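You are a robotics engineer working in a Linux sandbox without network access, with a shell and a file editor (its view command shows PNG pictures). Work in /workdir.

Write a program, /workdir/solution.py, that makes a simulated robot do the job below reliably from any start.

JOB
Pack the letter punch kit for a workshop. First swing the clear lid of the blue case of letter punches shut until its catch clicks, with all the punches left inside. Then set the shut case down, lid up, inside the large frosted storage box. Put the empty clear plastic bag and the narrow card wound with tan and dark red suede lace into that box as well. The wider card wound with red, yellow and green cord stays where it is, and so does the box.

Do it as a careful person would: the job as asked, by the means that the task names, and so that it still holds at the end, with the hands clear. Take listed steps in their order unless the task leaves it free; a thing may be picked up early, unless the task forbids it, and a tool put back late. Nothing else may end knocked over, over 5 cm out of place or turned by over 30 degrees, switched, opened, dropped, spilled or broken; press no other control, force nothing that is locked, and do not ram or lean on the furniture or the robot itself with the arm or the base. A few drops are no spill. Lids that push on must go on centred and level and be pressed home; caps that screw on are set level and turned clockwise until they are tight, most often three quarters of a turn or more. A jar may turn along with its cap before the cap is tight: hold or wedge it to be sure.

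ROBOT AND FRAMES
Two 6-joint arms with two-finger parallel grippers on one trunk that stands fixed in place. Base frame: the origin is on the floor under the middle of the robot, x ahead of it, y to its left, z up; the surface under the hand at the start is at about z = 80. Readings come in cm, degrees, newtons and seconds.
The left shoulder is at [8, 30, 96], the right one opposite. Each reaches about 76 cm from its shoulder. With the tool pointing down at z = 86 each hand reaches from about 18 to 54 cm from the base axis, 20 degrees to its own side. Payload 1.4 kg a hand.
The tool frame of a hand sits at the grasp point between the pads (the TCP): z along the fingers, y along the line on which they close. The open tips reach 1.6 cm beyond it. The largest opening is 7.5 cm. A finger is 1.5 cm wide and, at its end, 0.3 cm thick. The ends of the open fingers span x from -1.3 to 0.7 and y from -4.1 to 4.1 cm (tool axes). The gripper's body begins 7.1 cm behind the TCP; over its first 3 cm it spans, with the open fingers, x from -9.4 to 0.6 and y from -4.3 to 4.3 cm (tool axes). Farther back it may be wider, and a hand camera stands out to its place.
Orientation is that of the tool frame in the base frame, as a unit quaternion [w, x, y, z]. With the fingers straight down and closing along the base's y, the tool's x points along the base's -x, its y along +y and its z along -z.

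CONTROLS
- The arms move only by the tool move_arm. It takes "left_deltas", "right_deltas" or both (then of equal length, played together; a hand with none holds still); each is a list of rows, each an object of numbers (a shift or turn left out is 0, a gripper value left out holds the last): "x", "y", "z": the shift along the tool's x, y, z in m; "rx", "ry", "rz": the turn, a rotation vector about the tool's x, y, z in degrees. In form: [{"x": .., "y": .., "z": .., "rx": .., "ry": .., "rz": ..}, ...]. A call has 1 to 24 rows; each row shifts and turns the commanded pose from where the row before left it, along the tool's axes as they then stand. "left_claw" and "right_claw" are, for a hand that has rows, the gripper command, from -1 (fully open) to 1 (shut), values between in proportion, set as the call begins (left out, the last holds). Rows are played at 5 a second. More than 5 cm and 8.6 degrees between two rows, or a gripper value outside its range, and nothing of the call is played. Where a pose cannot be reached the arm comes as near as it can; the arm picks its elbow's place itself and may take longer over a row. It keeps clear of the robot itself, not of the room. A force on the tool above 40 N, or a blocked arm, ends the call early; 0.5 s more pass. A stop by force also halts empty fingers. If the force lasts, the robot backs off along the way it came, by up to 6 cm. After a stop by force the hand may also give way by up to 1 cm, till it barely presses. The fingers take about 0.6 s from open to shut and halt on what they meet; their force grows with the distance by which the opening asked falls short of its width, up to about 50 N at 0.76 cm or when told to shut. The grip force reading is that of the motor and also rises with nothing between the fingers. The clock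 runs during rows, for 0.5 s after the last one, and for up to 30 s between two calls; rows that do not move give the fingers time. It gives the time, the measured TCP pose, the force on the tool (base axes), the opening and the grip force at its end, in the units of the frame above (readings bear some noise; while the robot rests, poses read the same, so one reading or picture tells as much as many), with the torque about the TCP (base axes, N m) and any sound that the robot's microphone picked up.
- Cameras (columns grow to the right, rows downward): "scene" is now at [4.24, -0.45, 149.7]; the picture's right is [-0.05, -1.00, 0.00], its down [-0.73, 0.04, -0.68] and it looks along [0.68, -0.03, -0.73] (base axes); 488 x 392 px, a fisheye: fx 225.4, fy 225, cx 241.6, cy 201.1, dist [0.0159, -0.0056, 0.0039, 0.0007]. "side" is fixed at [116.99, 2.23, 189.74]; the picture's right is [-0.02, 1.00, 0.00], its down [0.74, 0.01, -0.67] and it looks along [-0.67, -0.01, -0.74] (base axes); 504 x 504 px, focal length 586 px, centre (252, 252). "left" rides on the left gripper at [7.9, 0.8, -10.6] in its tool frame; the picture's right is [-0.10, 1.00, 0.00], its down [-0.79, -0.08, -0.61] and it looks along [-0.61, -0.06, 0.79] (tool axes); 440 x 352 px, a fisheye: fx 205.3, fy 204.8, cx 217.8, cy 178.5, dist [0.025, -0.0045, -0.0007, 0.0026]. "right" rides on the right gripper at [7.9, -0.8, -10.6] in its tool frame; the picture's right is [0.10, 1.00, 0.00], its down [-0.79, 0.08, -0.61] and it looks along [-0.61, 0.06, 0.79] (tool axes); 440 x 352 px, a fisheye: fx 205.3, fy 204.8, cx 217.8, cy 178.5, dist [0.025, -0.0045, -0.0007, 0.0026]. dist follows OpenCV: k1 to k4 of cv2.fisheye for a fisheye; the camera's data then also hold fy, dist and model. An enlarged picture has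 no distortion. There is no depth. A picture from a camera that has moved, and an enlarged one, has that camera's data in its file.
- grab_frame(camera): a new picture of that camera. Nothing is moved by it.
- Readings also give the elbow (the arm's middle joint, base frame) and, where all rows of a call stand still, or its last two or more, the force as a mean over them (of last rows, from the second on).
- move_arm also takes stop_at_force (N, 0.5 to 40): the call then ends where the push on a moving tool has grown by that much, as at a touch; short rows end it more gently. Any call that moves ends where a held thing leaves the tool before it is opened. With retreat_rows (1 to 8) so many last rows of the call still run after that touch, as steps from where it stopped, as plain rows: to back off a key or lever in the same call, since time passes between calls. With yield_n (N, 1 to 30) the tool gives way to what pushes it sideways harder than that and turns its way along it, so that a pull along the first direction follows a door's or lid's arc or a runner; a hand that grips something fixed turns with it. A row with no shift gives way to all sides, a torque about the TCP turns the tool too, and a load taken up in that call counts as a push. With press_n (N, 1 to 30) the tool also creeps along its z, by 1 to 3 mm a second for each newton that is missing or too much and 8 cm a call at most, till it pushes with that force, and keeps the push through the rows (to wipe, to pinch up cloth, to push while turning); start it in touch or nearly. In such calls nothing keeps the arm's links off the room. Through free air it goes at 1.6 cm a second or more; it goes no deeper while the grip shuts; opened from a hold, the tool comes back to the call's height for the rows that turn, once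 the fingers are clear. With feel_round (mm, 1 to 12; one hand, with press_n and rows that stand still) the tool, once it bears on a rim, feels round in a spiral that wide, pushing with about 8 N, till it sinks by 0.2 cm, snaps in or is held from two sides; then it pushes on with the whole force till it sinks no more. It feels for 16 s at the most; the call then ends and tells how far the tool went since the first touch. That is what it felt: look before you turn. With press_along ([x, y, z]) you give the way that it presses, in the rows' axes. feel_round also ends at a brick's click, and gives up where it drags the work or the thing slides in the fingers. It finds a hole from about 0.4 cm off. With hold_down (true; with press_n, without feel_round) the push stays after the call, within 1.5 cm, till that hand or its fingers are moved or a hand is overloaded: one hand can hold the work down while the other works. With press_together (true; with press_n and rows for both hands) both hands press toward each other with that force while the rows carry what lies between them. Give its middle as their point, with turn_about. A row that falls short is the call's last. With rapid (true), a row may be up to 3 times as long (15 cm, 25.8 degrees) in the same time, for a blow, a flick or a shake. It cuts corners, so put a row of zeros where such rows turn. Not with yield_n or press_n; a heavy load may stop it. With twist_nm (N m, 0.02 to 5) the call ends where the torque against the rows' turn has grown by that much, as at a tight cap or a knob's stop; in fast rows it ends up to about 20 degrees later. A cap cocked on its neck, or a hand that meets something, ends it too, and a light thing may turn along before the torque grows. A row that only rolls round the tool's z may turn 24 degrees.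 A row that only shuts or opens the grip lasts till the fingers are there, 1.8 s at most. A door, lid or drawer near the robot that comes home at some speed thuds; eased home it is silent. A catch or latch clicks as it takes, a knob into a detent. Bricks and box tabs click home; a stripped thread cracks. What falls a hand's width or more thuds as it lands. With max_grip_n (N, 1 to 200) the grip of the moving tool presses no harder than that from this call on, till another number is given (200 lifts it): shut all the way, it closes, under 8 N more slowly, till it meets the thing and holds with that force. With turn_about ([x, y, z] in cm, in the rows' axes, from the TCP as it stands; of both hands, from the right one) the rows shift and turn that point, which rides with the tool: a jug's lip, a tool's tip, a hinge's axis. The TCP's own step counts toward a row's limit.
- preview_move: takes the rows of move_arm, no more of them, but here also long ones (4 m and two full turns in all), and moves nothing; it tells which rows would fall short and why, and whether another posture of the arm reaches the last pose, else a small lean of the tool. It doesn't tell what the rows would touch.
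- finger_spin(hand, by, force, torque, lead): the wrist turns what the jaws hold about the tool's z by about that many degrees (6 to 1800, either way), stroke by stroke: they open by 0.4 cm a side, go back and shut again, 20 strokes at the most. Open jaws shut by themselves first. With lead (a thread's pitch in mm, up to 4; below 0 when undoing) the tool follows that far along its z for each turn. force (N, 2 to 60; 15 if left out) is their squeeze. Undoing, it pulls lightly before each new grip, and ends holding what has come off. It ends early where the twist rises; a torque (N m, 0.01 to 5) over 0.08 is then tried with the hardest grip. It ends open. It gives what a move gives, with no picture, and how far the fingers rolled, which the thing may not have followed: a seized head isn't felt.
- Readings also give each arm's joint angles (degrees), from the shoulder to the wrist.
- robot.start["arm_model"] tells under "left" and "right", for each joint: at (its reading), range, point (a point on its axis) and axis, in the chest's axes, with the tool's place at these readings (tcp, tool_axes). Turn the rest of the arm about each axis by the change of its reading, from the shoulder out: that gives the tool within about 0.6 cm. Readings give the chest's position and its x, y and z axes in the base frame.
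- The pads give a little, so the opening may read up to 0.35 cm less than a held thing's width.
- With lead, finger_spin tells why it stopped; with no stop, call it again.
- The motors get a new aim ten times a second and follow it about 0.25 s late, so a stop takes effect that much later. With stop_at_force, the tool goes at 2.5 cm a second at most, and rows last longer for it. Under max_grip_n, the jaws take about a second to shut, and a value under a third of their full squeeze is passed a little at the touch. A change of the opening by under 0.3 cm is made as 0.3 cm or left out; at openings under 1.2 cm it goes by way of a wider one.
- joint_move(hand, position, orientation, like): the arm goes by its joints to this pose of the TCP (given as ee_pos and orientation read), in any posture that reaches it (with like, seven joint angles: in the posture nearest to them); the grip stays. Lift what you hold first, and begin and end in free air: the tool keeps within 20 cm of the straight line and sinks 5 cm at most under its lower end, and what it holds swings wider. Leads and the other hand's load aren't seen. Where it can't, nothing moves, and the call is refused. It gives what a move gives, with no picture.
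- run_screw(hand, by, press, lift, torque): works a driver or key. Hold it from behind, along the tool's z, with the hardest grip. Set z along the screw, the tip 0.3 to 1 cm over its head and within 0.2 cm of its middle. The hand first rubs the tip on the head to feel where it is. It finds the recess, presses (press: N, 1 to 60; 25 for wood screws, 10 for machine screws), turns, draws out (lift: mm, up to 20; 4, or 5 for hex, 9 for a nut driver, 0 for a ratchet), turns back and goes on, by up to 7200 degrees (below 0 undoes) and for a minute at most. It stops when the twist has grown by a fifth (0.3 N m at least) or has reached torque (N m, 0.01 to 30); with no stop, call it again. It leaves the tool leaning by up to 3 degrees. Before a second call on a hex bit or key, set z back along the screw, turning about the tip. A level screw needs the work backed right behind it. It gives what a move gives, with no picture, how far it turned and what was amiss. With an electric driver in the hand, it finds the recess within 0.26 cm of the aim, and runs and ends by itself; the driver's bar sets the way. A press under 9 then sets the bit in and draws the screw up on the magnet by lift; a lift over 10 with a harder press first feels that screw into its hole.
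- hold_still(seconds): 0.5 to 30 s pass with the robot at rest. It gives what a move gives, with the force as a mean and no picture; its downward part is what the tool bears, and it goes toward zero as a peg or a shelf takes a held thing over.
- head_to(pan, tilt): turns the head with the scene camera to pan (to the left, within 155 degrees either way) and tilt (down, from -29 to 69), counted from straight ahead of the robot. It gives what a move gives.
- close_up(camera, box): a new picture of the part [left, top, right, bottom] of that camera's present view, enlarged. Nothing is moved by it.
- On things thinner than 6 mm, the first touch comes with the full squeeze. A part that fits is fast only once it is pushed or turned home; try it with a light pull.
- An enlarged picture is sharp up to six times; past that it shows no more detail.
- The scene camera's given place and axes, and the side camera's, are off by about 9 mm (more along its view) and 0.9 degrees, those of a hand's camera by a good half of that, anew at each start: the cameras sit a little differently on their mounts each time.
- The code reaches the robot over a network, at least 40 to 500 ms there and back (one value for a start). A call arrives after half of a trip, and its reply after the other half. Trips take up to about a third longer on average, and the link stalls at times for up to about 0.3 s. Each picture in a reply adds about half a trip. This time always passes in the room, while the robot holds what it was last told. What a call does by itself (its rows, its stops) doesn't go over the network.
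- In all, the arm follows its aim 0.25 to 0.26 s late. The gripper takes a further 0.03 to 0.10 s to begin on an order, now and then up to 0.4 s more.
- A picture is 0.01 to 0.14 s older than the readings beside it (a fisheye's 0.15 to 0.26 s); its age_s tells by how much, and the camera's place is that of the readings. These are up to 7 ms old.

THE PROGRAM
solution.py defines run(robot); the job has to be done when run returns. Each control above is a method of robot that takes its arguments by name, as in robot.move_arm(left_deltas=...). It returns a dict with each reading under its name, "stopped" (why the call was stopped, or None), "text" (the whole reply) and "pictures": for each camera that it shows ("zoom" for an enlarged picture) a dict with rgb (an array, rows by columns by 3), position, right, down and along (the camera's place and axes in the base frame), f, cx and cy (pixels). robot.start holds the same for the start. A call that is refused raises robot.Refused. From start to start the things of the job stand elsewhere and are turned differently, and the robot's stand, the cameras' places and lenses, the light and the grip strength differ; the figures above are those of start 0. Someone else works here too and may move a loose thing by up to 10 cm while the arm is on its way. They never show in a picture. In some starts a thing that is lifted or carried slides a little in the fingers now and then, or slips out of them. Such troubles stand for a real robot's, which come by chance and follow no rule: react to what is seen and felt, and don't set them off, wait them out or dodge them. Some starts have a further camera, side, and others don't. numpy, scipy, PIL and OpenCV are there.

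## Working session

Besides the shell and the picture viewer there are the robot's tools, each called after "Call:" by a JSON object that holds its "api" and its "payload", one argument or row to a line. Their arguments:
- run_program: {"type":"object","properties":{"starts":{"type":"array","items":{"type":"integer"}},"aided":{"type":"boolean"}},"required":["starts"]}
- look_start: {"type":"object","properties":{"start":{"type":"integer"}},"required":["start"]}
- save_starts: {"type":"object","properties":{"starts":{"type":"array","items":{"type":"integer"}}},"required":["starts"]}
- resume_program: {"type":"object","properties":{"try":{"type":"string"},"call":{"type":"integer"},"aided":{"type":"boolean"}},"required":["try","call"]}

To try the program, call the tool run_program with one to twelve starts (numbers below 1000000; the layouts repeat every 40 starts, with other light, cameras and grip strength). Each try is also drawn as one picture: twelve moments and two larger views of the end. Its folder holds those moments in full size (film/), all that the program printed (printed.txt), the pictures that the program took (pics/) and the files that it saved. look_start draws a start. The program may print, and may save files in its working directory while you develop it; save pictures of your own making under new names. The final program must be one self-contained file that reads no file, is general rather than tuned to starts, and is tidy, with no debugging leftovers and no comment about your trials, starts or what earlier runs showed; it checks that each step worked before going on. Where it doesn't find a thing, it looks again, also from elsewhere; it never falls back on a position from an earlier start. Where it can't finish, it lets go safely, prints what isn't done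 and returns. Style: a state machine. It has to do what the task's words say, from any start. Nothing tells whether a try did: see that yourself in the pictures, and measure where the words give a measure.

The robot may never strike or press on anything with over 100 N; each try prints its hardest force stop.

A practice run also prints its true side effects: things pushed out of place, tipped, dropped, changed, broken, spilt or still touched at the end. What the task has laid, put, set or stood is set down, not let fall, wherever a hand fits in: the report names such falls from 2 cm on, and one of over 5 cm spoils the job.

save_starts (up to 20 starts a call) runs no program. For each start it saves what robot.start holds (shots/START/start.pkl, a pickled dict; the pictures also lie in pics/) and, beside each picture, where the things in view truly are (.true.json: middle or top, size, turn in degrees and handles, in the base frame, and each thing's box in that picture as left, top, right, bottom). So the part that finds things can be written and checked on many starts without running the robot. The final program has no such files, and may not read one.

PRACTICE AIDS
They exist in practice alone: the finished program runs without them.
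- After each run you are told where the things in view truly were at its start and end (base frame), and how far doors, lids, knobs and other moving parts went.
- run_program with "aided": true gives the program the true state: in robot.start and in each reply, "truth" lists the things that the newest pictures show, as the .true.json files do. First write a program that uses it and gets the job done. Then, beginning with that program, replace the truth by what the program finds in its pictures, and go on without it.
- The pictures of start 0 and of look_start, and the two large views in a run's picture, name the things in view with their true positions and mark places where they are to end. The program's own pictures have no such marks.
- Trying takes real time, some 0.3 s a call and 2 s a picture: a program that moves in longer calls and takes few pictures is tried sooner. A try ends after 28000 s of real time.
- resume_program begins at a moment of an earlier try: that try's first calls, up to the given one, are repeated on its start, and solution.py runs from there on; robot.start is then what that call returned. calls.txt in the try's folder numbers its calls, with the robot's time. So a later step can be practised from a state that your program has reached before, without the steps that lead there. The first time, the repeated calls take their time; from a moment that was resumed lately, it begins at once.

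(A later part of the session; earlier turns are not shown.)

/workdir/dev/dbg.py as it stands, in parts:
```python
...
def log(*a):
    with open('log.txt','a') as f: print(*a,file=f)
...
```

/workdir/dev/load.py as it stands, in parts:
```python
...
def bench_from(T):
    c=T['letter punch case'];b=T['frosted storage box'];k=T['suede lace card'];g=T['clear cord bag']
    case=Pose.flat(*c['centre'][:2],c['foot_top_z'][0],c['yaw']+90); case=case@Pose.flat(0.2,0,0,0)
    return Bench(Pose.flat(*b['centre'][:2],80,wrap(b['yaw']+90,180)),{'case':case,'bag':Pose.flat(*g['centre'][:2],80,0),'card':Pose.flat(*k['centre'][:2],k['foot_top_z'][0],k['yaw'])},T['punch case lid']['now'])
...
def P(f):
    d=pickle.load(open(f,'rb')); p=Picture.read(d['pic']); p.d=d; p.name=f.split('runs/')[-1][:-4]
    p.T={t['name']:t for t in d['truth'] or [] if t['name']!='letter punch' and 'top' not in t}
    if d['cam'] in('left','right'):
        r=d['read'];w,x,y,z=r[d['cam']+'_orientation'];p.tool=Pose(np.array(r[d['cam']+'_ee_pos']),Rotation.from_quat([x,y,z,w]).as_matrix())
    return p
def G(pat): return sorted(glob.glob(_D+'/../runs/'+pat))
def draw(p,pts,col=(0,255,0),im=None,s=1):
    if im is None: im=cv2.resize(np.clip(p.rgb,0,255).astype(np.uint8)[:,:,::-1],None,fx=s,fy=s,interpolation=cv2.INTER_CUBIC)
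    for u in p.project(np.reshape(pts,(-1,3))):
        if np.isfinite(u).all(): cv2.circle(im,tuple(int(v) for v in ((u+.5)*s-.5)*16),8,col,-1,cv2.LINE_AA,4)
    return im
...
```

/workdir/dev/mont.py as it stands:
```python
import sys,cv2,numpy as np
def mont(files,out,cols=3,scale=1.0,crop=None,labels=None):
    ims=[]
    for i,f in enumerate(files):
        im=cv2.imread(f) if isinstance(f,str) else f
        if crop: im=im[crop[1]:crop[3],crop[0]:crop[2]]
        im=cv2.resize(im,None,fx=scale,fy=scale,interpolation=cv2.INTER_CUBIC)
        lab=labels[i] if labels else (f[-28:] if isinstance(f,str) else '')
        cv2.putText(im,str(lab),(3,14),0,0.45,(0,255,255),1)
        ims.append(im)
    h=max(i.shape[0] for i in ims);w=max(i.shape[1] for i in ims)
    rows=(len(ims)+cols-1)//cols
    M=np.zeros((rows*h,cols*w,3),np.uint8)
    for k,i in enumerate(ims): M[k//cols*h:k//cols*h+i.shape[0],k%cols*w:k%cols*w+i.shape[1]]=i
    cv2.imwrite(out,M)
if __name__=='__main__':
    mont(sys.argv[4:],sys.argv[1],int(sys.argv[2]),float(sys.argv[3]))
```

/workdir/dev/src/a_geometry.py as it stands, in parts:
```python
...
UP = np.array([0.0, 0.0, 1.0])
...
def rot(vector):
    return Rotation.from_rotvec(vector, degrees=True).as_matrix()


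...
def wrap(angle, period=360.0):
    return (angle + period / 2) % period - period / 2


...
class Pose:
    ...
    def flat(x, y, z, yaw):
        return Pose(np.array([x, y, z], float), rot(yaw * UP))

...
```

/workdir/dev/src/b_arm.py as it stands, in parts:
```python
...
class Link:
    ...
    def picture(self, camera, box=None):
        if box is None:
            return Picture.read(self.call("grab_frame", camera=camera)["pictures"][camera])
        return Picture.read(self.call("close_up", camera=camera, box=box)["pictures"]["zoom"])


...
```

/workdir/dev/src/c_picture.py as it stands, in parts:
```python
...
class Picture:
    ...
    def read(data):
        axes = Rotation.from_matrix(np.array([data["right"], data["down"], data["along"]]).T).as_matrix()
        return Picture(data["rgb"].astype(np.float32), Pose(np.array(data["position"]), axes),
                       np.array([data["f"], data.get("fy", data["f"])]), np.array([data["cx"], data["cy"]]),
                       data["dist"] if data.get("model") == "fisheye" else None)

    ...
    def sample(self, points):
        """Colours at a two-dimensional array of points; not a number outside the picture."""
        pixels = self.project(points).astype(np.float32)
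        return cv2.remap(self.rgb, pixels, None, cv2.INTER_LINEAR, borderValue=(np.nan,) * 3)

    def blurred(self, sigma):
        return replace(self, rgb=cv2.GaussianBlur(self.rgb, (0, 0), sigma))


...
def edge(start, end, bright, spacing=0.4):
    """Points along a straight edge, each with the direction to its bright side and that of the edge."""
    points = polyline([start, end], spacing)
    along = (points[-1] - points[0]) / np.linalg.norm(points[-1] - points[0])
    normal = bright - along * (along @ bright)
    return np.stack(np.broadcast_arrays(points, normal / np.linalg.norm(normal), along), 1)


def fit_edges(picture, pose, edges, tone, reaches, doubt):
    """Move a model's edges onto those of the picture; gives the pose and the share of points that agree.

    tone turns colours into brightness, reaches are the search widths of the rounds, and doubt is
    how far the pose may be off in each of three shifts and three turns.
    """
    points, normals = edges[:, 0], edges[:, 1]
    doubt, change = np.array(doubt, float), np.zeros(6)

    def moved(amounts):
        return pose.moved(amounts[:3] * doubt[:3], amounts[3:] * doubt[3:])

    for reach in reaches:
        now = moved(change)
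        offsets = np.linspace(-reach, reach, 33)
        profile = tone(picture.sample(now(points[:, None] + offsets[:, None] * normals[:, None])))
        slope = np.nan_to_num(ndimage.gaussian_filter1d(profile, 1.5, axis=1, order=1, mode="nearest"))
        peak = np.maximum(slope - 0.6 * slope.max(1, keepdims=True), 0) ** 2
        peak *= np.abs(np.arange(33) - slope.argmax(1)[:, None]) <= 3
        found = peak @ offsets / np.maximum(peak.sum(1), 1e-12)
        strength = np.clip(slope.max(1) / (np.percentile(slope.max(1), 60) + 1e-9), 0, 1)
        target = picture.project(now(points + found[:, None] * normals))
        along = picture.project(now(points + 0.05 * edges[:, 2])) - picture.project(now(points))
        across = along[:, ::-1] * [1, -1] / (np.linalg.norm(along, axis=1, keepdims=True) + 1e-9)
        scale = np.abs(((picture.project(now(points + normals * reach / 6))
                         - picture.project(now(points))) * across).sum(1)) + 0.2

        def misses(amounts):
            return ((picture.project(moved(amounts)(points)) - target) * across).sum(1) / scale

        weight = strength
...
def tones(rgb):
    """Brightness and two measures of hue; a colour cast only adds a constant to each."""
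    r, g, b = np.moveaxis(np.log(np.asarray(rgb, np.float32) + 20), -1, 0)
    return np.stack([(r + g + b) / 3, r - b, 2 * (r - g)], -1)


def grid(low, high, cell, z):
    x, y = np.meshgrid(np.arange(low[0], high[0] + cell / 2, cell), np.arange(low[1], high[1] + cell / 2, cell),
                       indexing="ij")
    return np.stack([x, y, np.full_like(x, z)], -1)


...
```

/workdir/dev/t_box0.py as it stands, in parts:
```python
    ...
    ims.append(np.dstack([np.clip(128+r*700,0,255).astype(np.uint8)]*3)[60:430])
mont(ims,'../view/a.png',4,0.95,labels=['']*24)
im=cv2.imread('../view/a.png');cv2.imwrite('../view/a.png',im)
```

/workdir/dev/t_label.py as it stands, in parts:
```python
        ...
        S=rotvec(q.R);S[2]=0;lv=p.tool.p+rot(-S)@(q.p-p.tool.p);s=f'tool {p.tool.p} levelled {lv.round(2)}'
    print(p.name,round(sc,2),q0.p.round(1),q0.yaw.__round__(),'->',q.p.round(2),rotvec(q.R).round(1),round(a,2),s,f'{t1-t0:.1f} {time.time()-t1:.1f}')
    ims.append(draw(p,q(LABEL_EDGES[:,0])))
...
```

View /workdir/view/a.png

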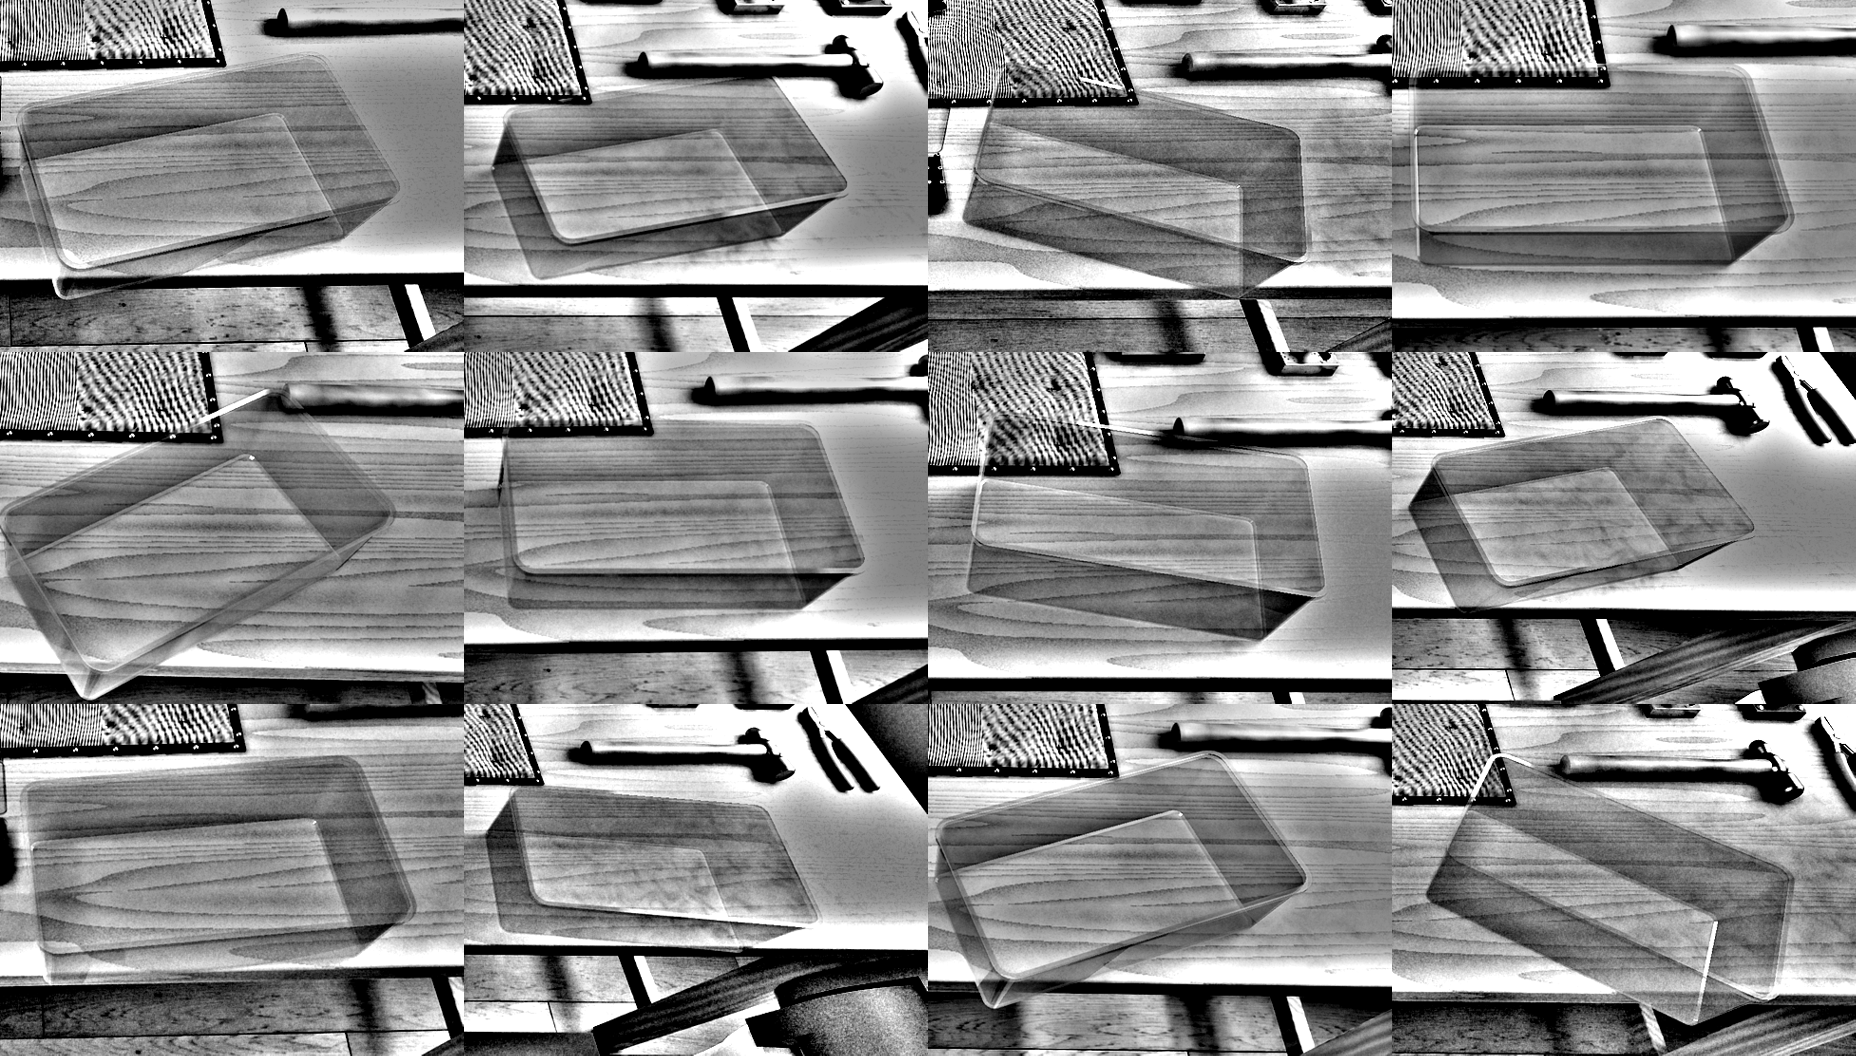

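```bash
cd /workdir/dev; python3 - <<'E'
s=open('src/c_picture.py').read()
s=s.replace("def fit_edges(picture, pose, edges, tone, reaches, doubt):","def fit_edges(picture, pose, edges, tone, reaches, doubt, smear=0.0):")
s=s.replace("""    tone turns colours into brightness, reaches are the search widths of the rounds, and doubt is
    how far the pose may be off in each of three shifts and three turns.""","""    tone turns colours into brightness, reaches are the search widths of the rounds, doubt is how far
    the pose may be off in three shifts and three turns, and smear averages along the edges.""")
s=s.replace("""    points, normals = edges[:, 0], edges[:, 1]
""","""    points, normals, tangents = edges.transpose(1, 0, 2)
""")
s=s.replace("""        profile = tone(picture.sample(now(points[:, None] + offsets[:, None] * normals[:, None])))
""","""        lines = points[:, None] + offsets[:, None] * normals[:, None]
        profile = np.mean([tone(picture.sample(now(lines + shift * tangents[:, None])))
                           for shift in np.linspace(-smear, smear, 7 if smear else 1)], axis=0)
""")
s=s.replace("0.05 * edges[:, 2]","0.05 * tangents")
open('src/c_picture.py','w').write(s)
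E
cat > t_box.py <<'E'
from load import *
def box_edges(bot,rim,zb=0.1,zr=10.3,sp=1.0):
    parts=[]
    for turn in (0,90,180,270):
        a,b=(0,1) if turn%180==0 else (1,0)
        R=rot(turn*UP);up=R@[rim[a]-bot[a],0,zr-zb]
        for half,z,br in((bot,zb,-up),(rim,zr,up)):
            parts.append(edge(R@[half[a],-half[b]+2,z],R@[half[a],half[b]-2,z],br,sp))
    return parts
red=lambda c:np.log(c[...,0]+20)
E0=np.vstack(box_edges((7.3,15.1),(8.4,16.15),sp=4.0));E1=box_edges((7.3,15.1),(8.4,16.15))
def coarse(p):
    places=grid((28,-66),(56,66),1.0,80).reshape(-1,1,3);best=[]
    pairs=np.vstack([E0[:,0]+1.6*E0[:,1],E0[:,0]-1.6*E0[:,1]]);pb=p.blurred(0.8)
    for yaw in range(0,180,5):
        v=red(pb.sample(places+pairs@rot(yaw*UP).T));n=len(E0)
        s=np.nan_to_num(np.tanh((v[:,:n]-v[:,n:])/0.04)).mean(1);best.append(s)
    best=np.array(best);k,i=np.unravel_index(best.argmax(),best.shape)
    far=np.linalg.norm(places[:,0]-places[i,0],axis=1)>4
    return best.max(),best[:,far].max(),Pose.flat(*places[i,0],k*5)
if __name__=='__main__':
  ims=[];prof={}
  for d in G('010_*')+G('009_*'):
    p=P(glob.glob(d+'/p010_*')[0]);z=P(glob.glob(d+'/p015_*')[0]);t=z.T['frosted storage box'];t0=time.time()
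    s,s2,q=coarse(p);t1=time.time()
    r,a=fit_edges(z,q,np.vstack(E1),red,(2.4,1.6,1.0,1.0),(1,1,0.8,.5,.5,3),0.8)
    c=z.camera.p;lv=c+(r(np.array([0,0,5.]))-c)*(85-c[2])/(r(np.array([0,0,5.]))[2]-c[2])
    print(d[-8:],f'{s:.2f} {s2:.2f}',(q.p[:2]-t['centre'][:2]).round(1),round(wrap(q.yaw-t['yaw']-90,180)),'->',(r.p-[*t['centre'][:2],80]).round(2),'onplane',(lv-[*t['centre'][:2],85]).round(2)[:2],round(wrap(r.yaw-t['yaw']-90,180),1),round(a,2),f'{t1-t0:.1f} {time.time()-t1:.1f}')
    ims.append(draw(z,r(np.vstack(E1)[:,0]))[60:430])
    for k,e in enumerate(E1):
        o=np.linspace(-2,2,41);out=r.R@(e[0,0]*[1,1,0]*np.abs(np.cross(e[0,2],UP)));out/=np.linalg.norm(out)
        dist=(r(e[:,0].mean(0))-c)@out
        if abs(dist+5.4)<14: continue
        pr=np.nanmean(red(z.sample(r(e[:,0,None]+o[:,None]*e[:,1,None]))),0)
        prof.setdefault((('bottom','rim')[k%2],('long','end')[k//2%2],'far' if dist>0 else 'near'),[]).append(np.gradient(pr))
  for k,v in sorted(prof.items()):
    m=np.mean(v,0);print(k,len(v),'peak at',o[m.argmax()].round(1),(m[8:33:1]*1000).round().astype(int))
  mont(ims[:12],'../view/a.png',4,0.95,labels=['']*24)
E
python3 t_box.py
```

```text
0_start1 0.50 0.49 [-5.9 32.9] -12 -> [-5.36 32.76 -0.2 ] onplane [-5.45 32.78] -11.6 0.09 1.7 0.0
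_start10 0.56 0.47 [2.4 0.7] 4 -> [1.91 0.71 0.62] onplane [2.35 0.42] -0.4 0.45 1.8 0.0
_start11 0.73 0.66 [ 0.6 -0.8] -1 -> [-1.33  0.28  2.16] onplane [ 0.06 -1.14] 1.3 0.43 1.7 0.0
_start13 0.51 0.51 [0.5 0. ] 0 -> [0.57 0.2  0.4 ] onplane [0.64 0.04] 2.4 0.27 1.9 0.1
_start14 0.57 0.50 [ 8.1 20.5] -29 -> [ 7.89 20.17 -0.19] onplane [ 7.81 20.16] -29.6 0.23 1.8 0.1
0_start2 0.64 0.49 [ 1.2 -0.2] 1 -> [ 0.08 -0.33  0.53] onplane [ 0.42 -0.47] 0.4 0.55 1.9 0.1
_start21 0.57 0.50 [ 1.7 -2.1] 6 -> [ 1.29 -1.75  0.57] onplane [ 1.53 -2.01] 3.2 0.34 1.8 0.1
_start22 0.63 0.49 [1.5 1.9] -2 -> [0.45 3.58 1.95] onplane [1.55 1.96] -1.2 0.45 1.9 0.0
_start23 0.69 0.52 [ 0.8 -1.5] -4 -> [ 0.35 -1.19  0.44] onplane [ 0.57 -1.35] -3.2 0.31 1.8 0.0
0_start3 0.71 0.56 [1.2 2.5] 0 -> [0.21 3.71 0.85] onplane [0.63 2.97] -0.3 0.6 1.7 0.0
0_start4 0.54 0.50 [-0.6  1.6] 2 -> [-1.27  2.76  2.85] onplane [0.13 1.51] 0.7 0.48 2.0 0.0
0_start6 0.60 0.47 [-1.1 -1.6] 1 -> [-1.52 -1.1   0.89] onplane [-1.21 -1.66] -0.1 0.48 1.8 0.0
9_start0 0.49 0.47 [ 0.1 -1.7] 3 -> [ 0.37 -0.81  0.18] onplane [ 0.38 -0.83] 2.1 0.45 1.9 0.1
('bottom', 'end', 'far') 14 peak at -2.0 [-9223372036854775808 -9223372036854775808 -9223372036854775808
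 -9223372036854775808 -9223372036854775808 -9223372036854775808
 -9223372036854775808 -9223372036854775808 -9223372036854775808
 -9223372036854775808 -9223372036854775808 -9223372036854775808
 -9223372036854775808 -9223372036854775808 -9223372036854775808
 -9223372036854775808 -9223372036854775808 -9223372036854775808
 -9223372036854775808 -9223372036854775808 -9223372036854775808
 -9223372036854775808 -9223372036854775808 -9223372036854775808
 -9223372036854775808]
('bottom', 'end', 'near') 3 peak at 0.0 [-1 -1 -2 -4 -4 -4 -1  3  7 11 13 14 14 13 10  8  5  3  3  3  3  2  3  3
  3]
('bottom', 'long', 'far') 13 peak at -2.0 [-9223372036854775808 -9223372036854775808 -9223372036854775808
 -9223372036854775808 -9223372036854775808 -9223372036854775808
 -9223372036854775808 -9223372036854775808 -9223372036854775808
 -9223372036854775808 -9223372036854775808 -9223372036854775808
 -9223372036854775808 -9223372036854775808 -9223372036854775808
 -9223372036854775808 -9223372036854775808 -9223372036854775808
 -9223372036854775808 -9223372036854775808 -9223372036854775808
 -9223372036854775808 -9223372036854775808 -9223372036854775808
 -9223372036854775808]
('bottom', 'long', 'near') 11 peak at 0.2 [-1 -1 -1 -1 -1 -1 -1 -1  0  0  1  3  3  4  4  3  3  1  0 -1 -1  0  1  1
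  0]
('rim', 'end', 'far') 14 peak at -2.0 [-9223372036854775808 -9223372036854775808 -9223372036854775808
 -9223372036854775808 -9223372036854775808 -9223372036854775808
 -9223372036854775808 -9223372036854775808 -9223372036854775808
 -9223372036854775808 -9223372036854775808 -9223372036854775808
 -9223372036854775808 -9223372036854775808 -9223372036854775808
 -9223372036854775808 -9223372036854775808 -9223372036854775808
 -9223372036854775808 -9223372036854775808 -9223372036854775808
 -9223372036854775808 -9223372036854775808 -9223372036854775808
 -9223372036854775808]
('rim', 'end', 'near') 3 peak at 0.0 [ 3  5  6  6  4  1 -3 -5 -4  0  8 15 17 13  8  4  3  4  3  3  7 11 12 12
 12]
('rim', 'long', 'far') 13 peak at 1.8 [ 3  4  2  0 -1  1  0 -5 -6 -4 -1  4 13 11  4  0  0  3  7  9  8  5  3  1
 -4]
('rim', 'long', 'near') 11 peak at 0.0 [ 0  0 -1 -1 -1  0  0  1  4  9 14 21 26 21 12  8  6  6  6  7  7  5  3  3
  2]/workdir/dev/t_box.py:34: RuntimeWarning: Mean of empty slice
  pr=np.nanmean(red(z.sample(r(e[:,0,None]+o[:,None]*e[:,1,None]))),0)
/workdir/dev/t_box.py:37: RuntimeWarning: invalid value encountered in cast
  m=np.mean(v,0);print(k,len(v),'peak at',o[m.argmax()].round(1),(m[8:33:1]*1000).round().astype(int))
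```

View /workdir/view/a.png

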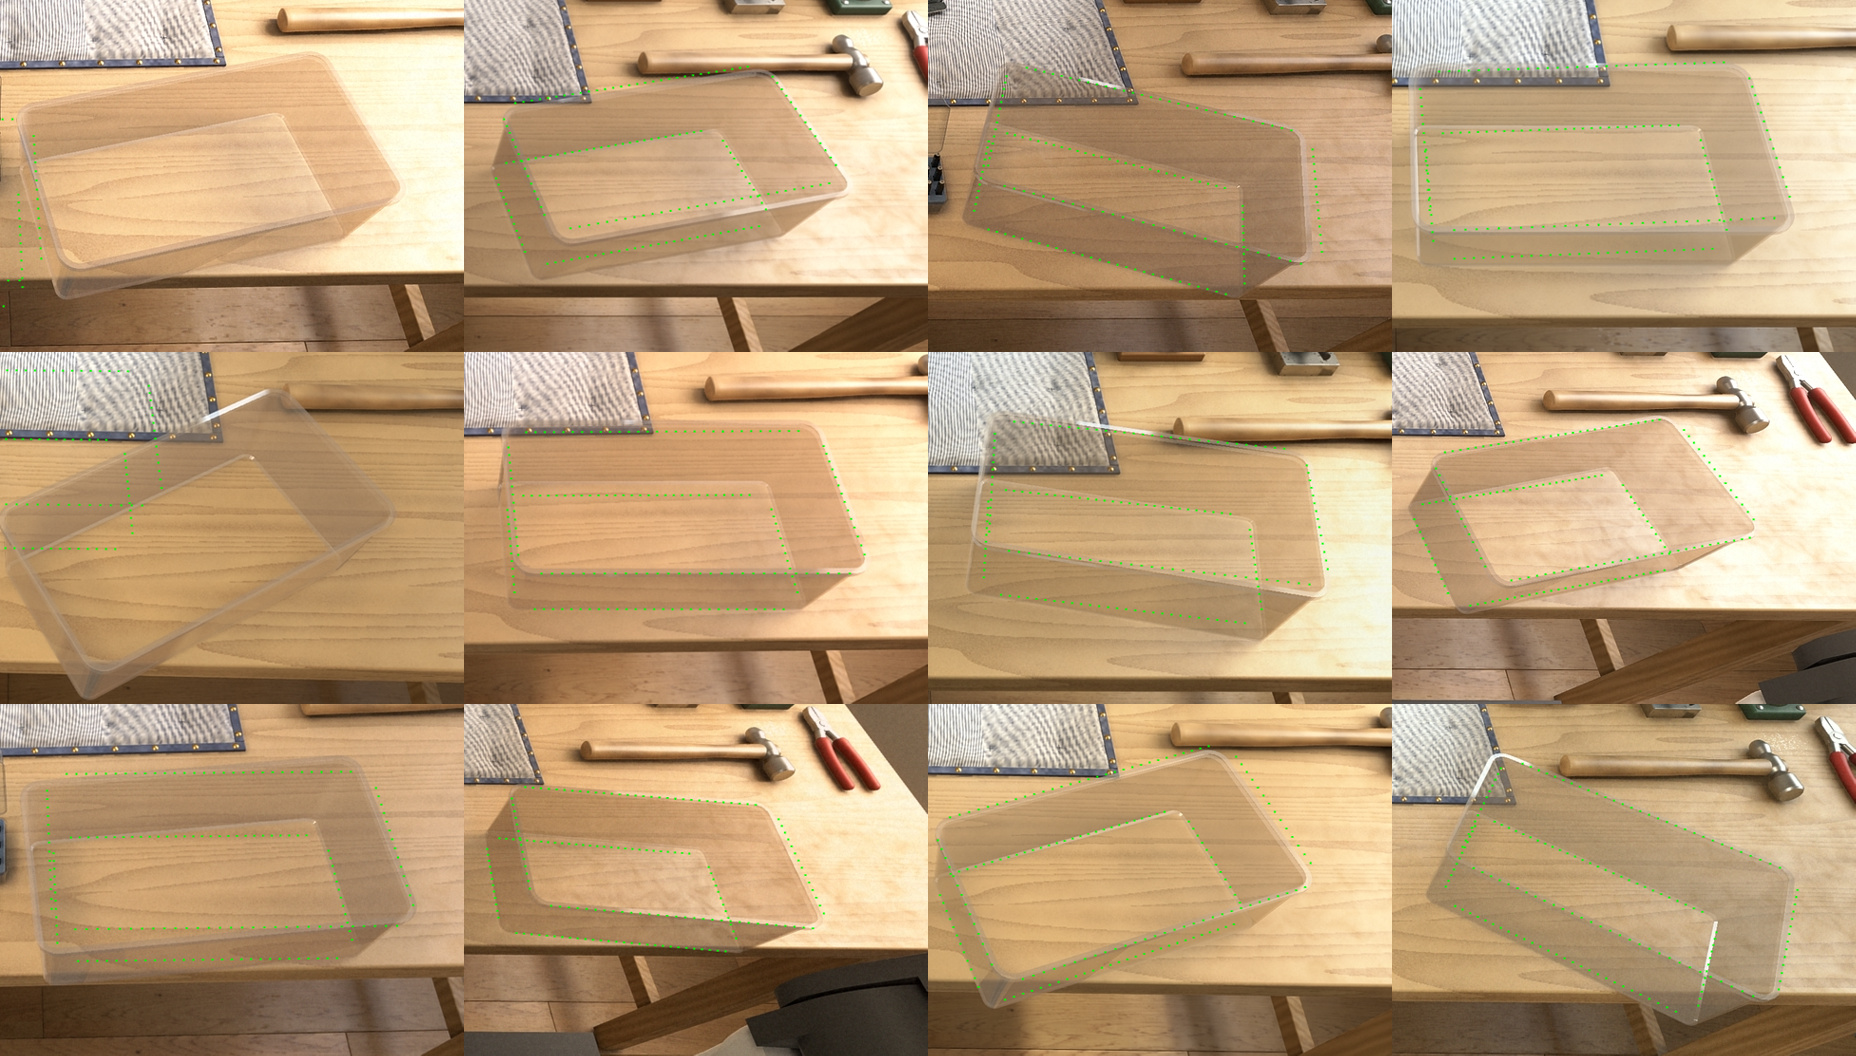

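```bash
cd /workdir/dev; cat > t_box0.py <<'E'
from load import *
ims=[]
for s in (14,10,2):
    p=P(G(f'010_start{s}/p015_*box.pkl')[0]);t=tones(p.rgb)
    for r,k in((np.log(p.rgb[...,0]+20),600),(-cv2.GaussianBlur(t[...,1],(0,0),0.8),900)):
        r=r-cv2.medianBlur(cv2.normalize(r,None,0,255,32).astype(np.uint8),81)*(np.ptp(r)/255)-r.min()
        ims.append(cv2.resize(np.dstack([np.clip(128+r*k,0,255).astype(np.uint8)]*3)[100:420],None,fx=1.7,fy=1.7,interpolation=cv2.INTER_CUBIC))
cv2.imwrite('../view/a.png',np.vstack([np.hstack(ims[i:i+2]) for i in(0,2,4)]))
E
python3 t_box0.py
```

```text
(no output)
```

View /workdir/view/a.png

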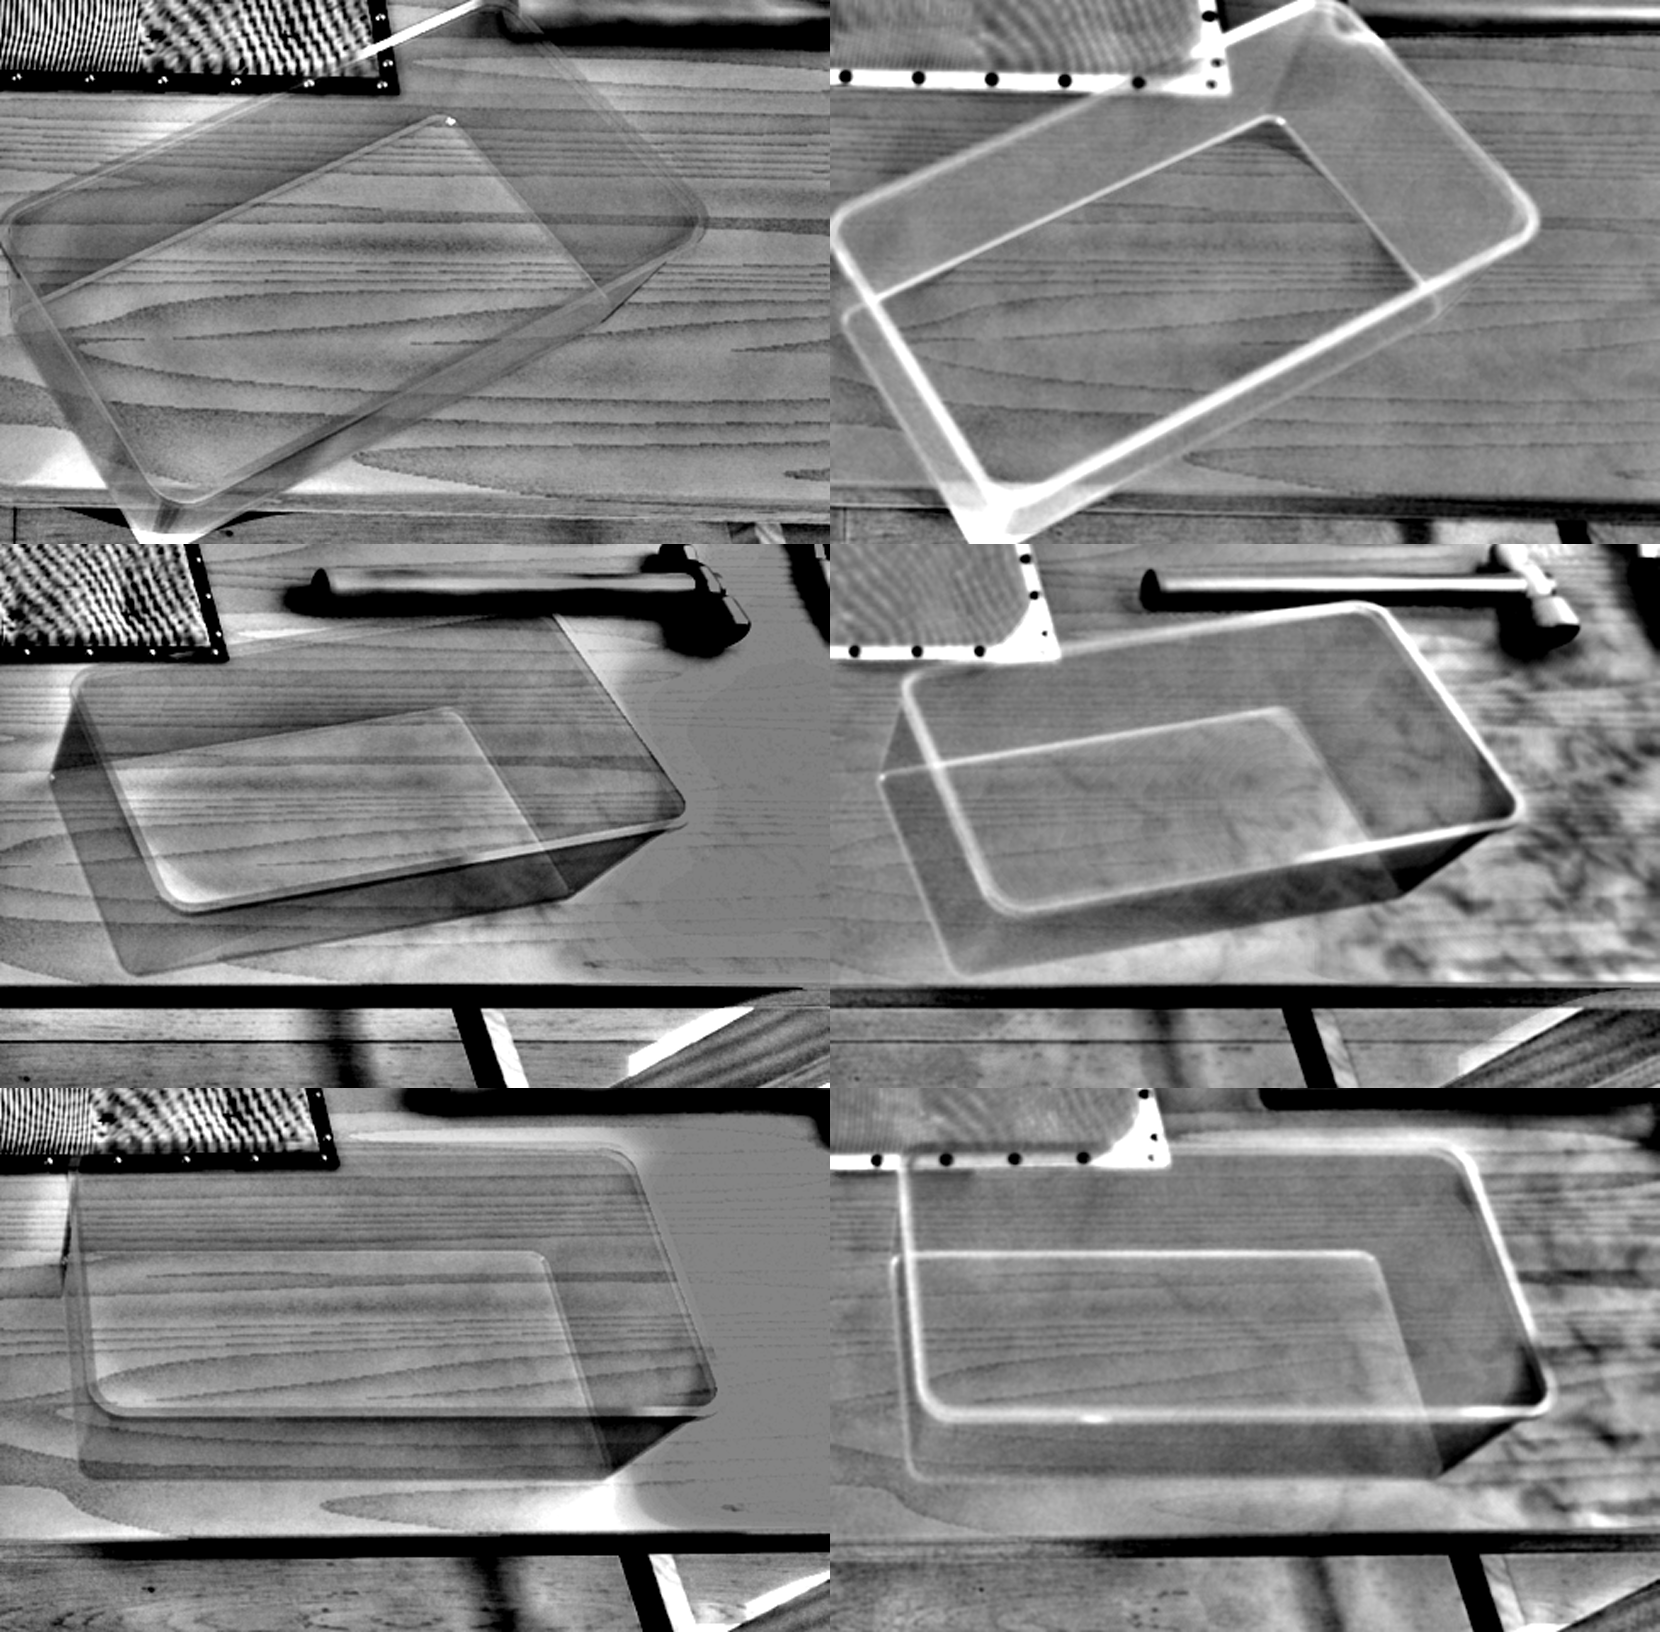

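```bash
cd /workdir/dev; cat > t_box.py <<'E'
from load import *
def loop(half,z,sp,cut=1.8):
    parts=[]
    for turn in (0,90,180,270):
        a,b=(0,1) if turn%180==0 else (1,0);R=rot(turn*UP)
        n=int(2*(16,8)[a]/sp)+1
        pts=np.linspace(R@[half[a],-half[b]+cut,z],R@[half[a],half[b]-cut,z],n)
        parts.append(np.stack(np.broadcast_arrays(pts,R@X),1))
    return np.vstack(parts)
def pale(p,sig):
    t=-tones(p.rgb)[...,1]
    return replace(p,rgb=cv2.GaussianBlur(t,(0,0),sig))
def score(pp,q,L,w,soft=0.012):
    v=pp.sample(q(L[:,0,None]+np.array([-w,0,w])[:,None]*L[:,1,None]))
    return np.nan_to_num(np.tanh((v[:,1]-(v[:,0]+v[:,2])/2-0.3*np.abs(v[:,0]-v[:,2]))/soft)).mean()
if __name__=='__main__':
  D=[]
  for d in G('010_*')+G('009_*'):
    z=P(glob.glob(d+'/p015_*')[0]);t=z.T['frosted storage box'];q=Pose.flat(*t['centre'][:2],80,t['yaw']+90)
    D.append([z,pale(z,1.0),q,np.zeros(4)])
  dims=np.array([8.4,16.15,7.7,15.5,0.2])
  def LL(dims,sp=1.0): return np.vstack([loop(dims[:2],10.3,sp),loop(dims[2:4],dims[4],sp)])
  def pose(e,v):
      ray=(e[2].p+5*UP-e[0].camera.p);ray/=-ray[2]
      return e[2].moved(np.r_[v[:2],0]-v[2]*ray,v[3]*UP)
  for e in D:
      L=loop(dims[:2],10.3,2.0);c=[(score(e[1],pose(e,np.array([x,y,0,0])),L,0.9),x,y) for x in np.arange(-3.5,3.6,.3) for y in np.arange(-3.5,3.6,.3)]
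      e[3][:2]=max(c)[1:]
  for it in range(4):
    for e in D:
        L=LL(dims) if it else loop(dims[:2],10.3,1.0)
        e[3]=optimize.minimize(lambda v:-score(e[1],pose(e,v),L,0.7,0.03),e[3],method='Nelder-Mead',options=dict(initial_simplex=e[3]+np.vstack([np.zeros(4),np.diag([.3,.3,1,1])]),xatol=.01,fatol=1e-4)).x
    for k,rg in ((2,0.8),(3,0.8),(4,.4),(0,.3),(1,.3)):
        if k==1 and it<9: continue
        c=[(np.mean([score(e[1],pose(e,e[3]),LL(dims+np.eye(5)[k]*o),0.7,0.03) for e in D]),o) for o in np.arange(-rg,rg+.01,.05)]
        dims[k]+=max(c)[1]
    print(dims.round(2),round(max(c)[0],3))
  for e in D: print(e[0].name,e[3].round(2),round(score(e[1],pose(e,e[3]),LL(dims),0.7),2),round(score(e[1],pose(e,e[3]),loop(dims[:2],10.3,1),0.7),2))
  print(np.mean([e[3] for e in D],0),np.std([e[3] for e in D],0))
  mont([draw(e[0],pose(e,e[3])(LL(dims)[:,0]))[60:430] for e in D[:12]],'../view/a.png',4,0.95,labels=['']*24)
E
sed -i 's/borderValue=(np.nan,) \* 3/borderValue=(np.nan,) * 4/' src/c_picture.py; python3 t_box.py
```

```text
[ 8.45 16.15  7.95 15.35  0.15] 0.341
[ 8.5  16.15  7.95 15.3   0.15] 0.407
[ 8.5  16.15  7.95 15.3   0.15] 0.433
[ 8.5  16.15  7.95 15.3   0.15] 0.433
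010_start1/p015_scene_box [-0.33 -1.2   1.62 -0.24] 0.49 0.3
010_start10/p015_scene_box [1.07 0.19 1.64 0.  ] 0.82 0.82
010_start11/p015_scene_box [ 0.57 -0.98  0.45  0.19] 0.4 0.17
010_start13/p015_scene_box [-3.38  0.74  1.56 -0.04] 0.32 0.54
010_start14/p015_scene_box [-1.5   1.06  1.57 -1.22] 0.91 0.85
010_start2/p015_scene_box [ 0.49  1.93 -2.04  0.03] 0.22 0.4
010_start21/p015_scene_box [ 0.38 -2.48 -1.83 -0.2 ] 0.14 0.34
010_start22/p015_scene_box [ 1.42  1.94  1.68 -1.14] 0.67 0.85
010_start23/p015_scene_box [-3.14 -1.63 -0.64  1.35] 0.32 0.39
010_start3/p015_scene_box [ 1.02  3.23 -0.26  0.13] 0.67 0.75
010_start4/p015_scene_box [-0.24  1.82  0.38 -0.54] 0.93 0.95
010_start6/p015_scene_box [-0.49  1.24 -5.1   0.32] 0.08 0.35
009_start0/p015_scene_box [-1.07  1.27 -2.63 -0.47] 0.4 0.46
[-0.39899677  0.54876535 -0.27745928 -0.13946771] [1.46492955 1.60301997 2.02541393 0.62789952]
```

View /workdir/view/a.png

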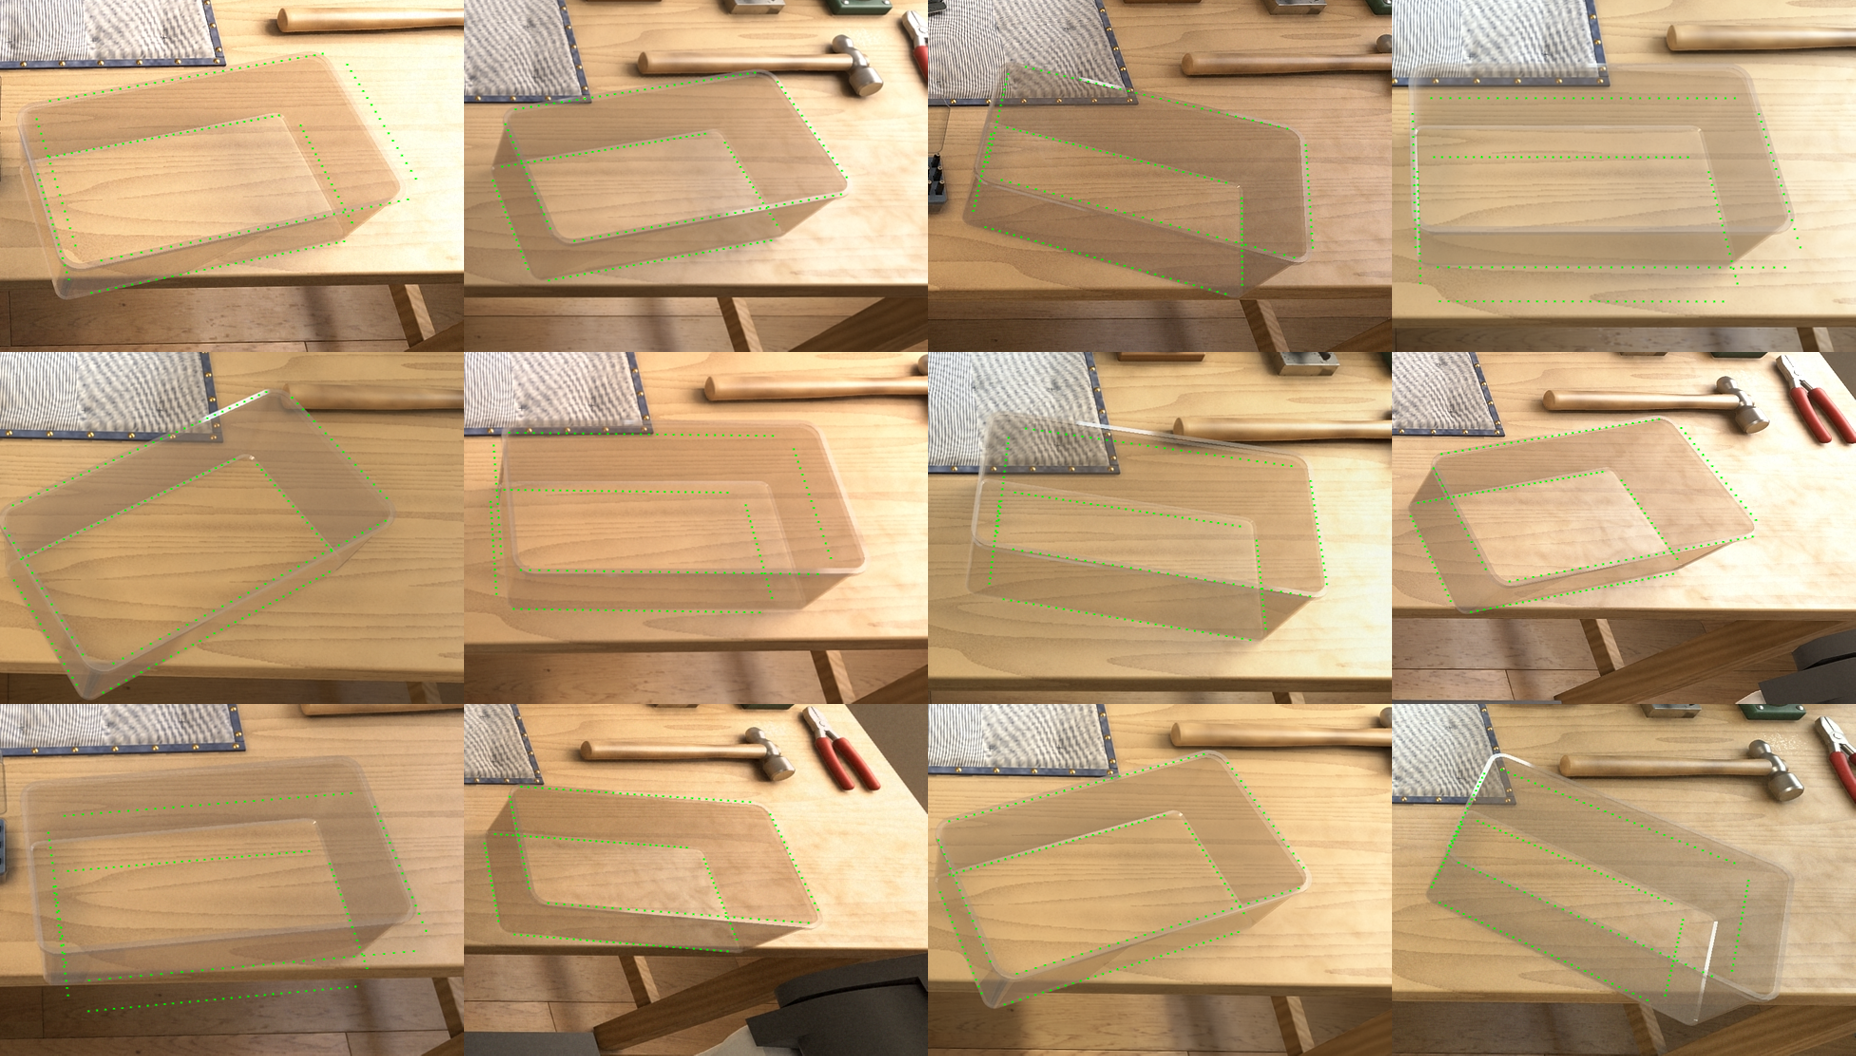

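```bash
cd /workdir/dev; cat > t_box2.py <<'E'
from t_box import *
D=[]
for d in G('010_*')+G('009_*'):
    z=P(glob.glob(d+'/p015_*')[0]);t=z.T['frosted storage box'];q=Pose.flat(*t['centre'][:2],80,t['yaw']+90)
    D.append([z,pale(z,1.0),q,np.zeros(4),pale(z,2.0)])
dims=np.array([8.6,16.4,8.0,15.6,0.15,10.3])
def LL(dims,sp=1.0): return np.vstack([loop(dims[:2],dims[5],sp),loop(dims[2:4],dims[4],sp)])
def pose(e,v):
    ray=(e[2].p+5*UP-e[0].camera.p);ray/=-ray[2]
    return e[2].moved(np.r_[v[:2],0]-v[2]*ray,v[3]*UP)
for e in D:
    L=LL(dims,3.0);c=[(score(e[4],pose(e,np.array([x,y,z,0])),L,1.1,0.02),x,y,z) for x in np.arange(-2.4,2.5,.3) for y in np.arange(-3.6,3.7,.3) for z in(-1.5,0,1.5)]
    e[3][:3]=max(c)[1:]
for it in range(6):
    for e in D:
        L=LL(dims)
        e[3]=optimize.minimize(lambda v:-score(e[1],pose(e,v),L,0.7,0.04),e[3],method='Nelder-Mead',options=dict(initial_simplex=e[3]+np.vstack([np.zeros(4),np.diag([.3,.3,1,1])]),xatol=.01,fatol=1e-4)).x
    for k,rg in ((2,0.5),(3,0.5),(0,.3),(1,.3),(5,.3)):
        c=[(np.mean([score(e[1],pose(e,e[3]),LL(dims+np.eye(6)[k]*o),0.7,0.04) for e in D]),o) for o in np.arange(-rg,rg+.01,.025)]
        dims[k]+=max(c)[1]
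    print(dims.round(2),round(max(c)[0],3))
for e in D: print(e[0].name,e[3].round(2),round(score(e[1],pose(e,e[3]),LL(dims),0.7),2),round(score(e[1],pose(e,e[3]),loop(dims[:2],dims[5],1),0.7),2))
print(np.mean([e[3] for e in D],0),np.std([e[3] for e in D],0))
mont([draw(e[0],pose(e,e[3])(LL(dims)[:,0]))[60:430] for e in D[:12]],'../view/a.png',4,0.95,labels=['']*24)
E
python3 t_box2.py
```

```text
[ 8.68 16.35  8.   15.58  0.15 10.28] 0.618
[ 8.7  16.35  8.02 15.55  0.15 10.25] 0.629
[ 8.7  16.35  8.02 15.55  0.15 10.25] 0.631
[ 8.7  16.35  8.02 15.55  0.15 10.25] 0.633
[ 8.7  16.35  8.02 15.55  0.15 10.25] 0.633
[ 8.7  16.35  8.02 15.55  0.15 10.25] 0.633
010_start1/p015_scene_box [-0.71  0.46  0.62 -0.01] 0.58 0.35
010_start10/p015_scene_box [ 1.18 -0.09  1.36 -0.03] 0.71 0.83
010_start11/p015_scene_box [ 0.62 -0.45  1.01  1.27] 0.65 0.66
010_start13/p015_scene_box [ 0.27  0.78  1.37 -0.27] 0.74 0.57
010_start14/p015_scene_box [-1.5   1.1   0.83 -1.15] 0.92 0.86
010_start2/p015_scene_box [ 1.15 -0.4   1.9   0.85] 0.81 0.74
010_start21/p015_scene_box [ 1.31 -1.13  2.23 -0.08] 0.73 0.67
010_start22/p015_scene_box [ 1.46  1.86  1.01 -0.78] 0.62 0.82
010_start23/p015_scene_box [ 0.35 -0.33  1.98  1.4 ] 0.96 1.0
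010_start3/p015_scene_box [ 1.03  2.99 -0.52  0.36] 0.58 0.84
010_start4/p015_scene_box [-0.22  1.81 -0.41 -0.72] 0.96 0.96
010_start6/p015_scene_box [-0.72 -0.85  1.67  0.19] 0.72 0.96
009_start0/p015_scene_box [-0.25 -0.16  1.88 -0.07] 0.83 0.91
[0.30505814 0.42895137 1.14880149 0.07406898] [0.89212937 1.1712646  0.82914035 0.73013759]
```

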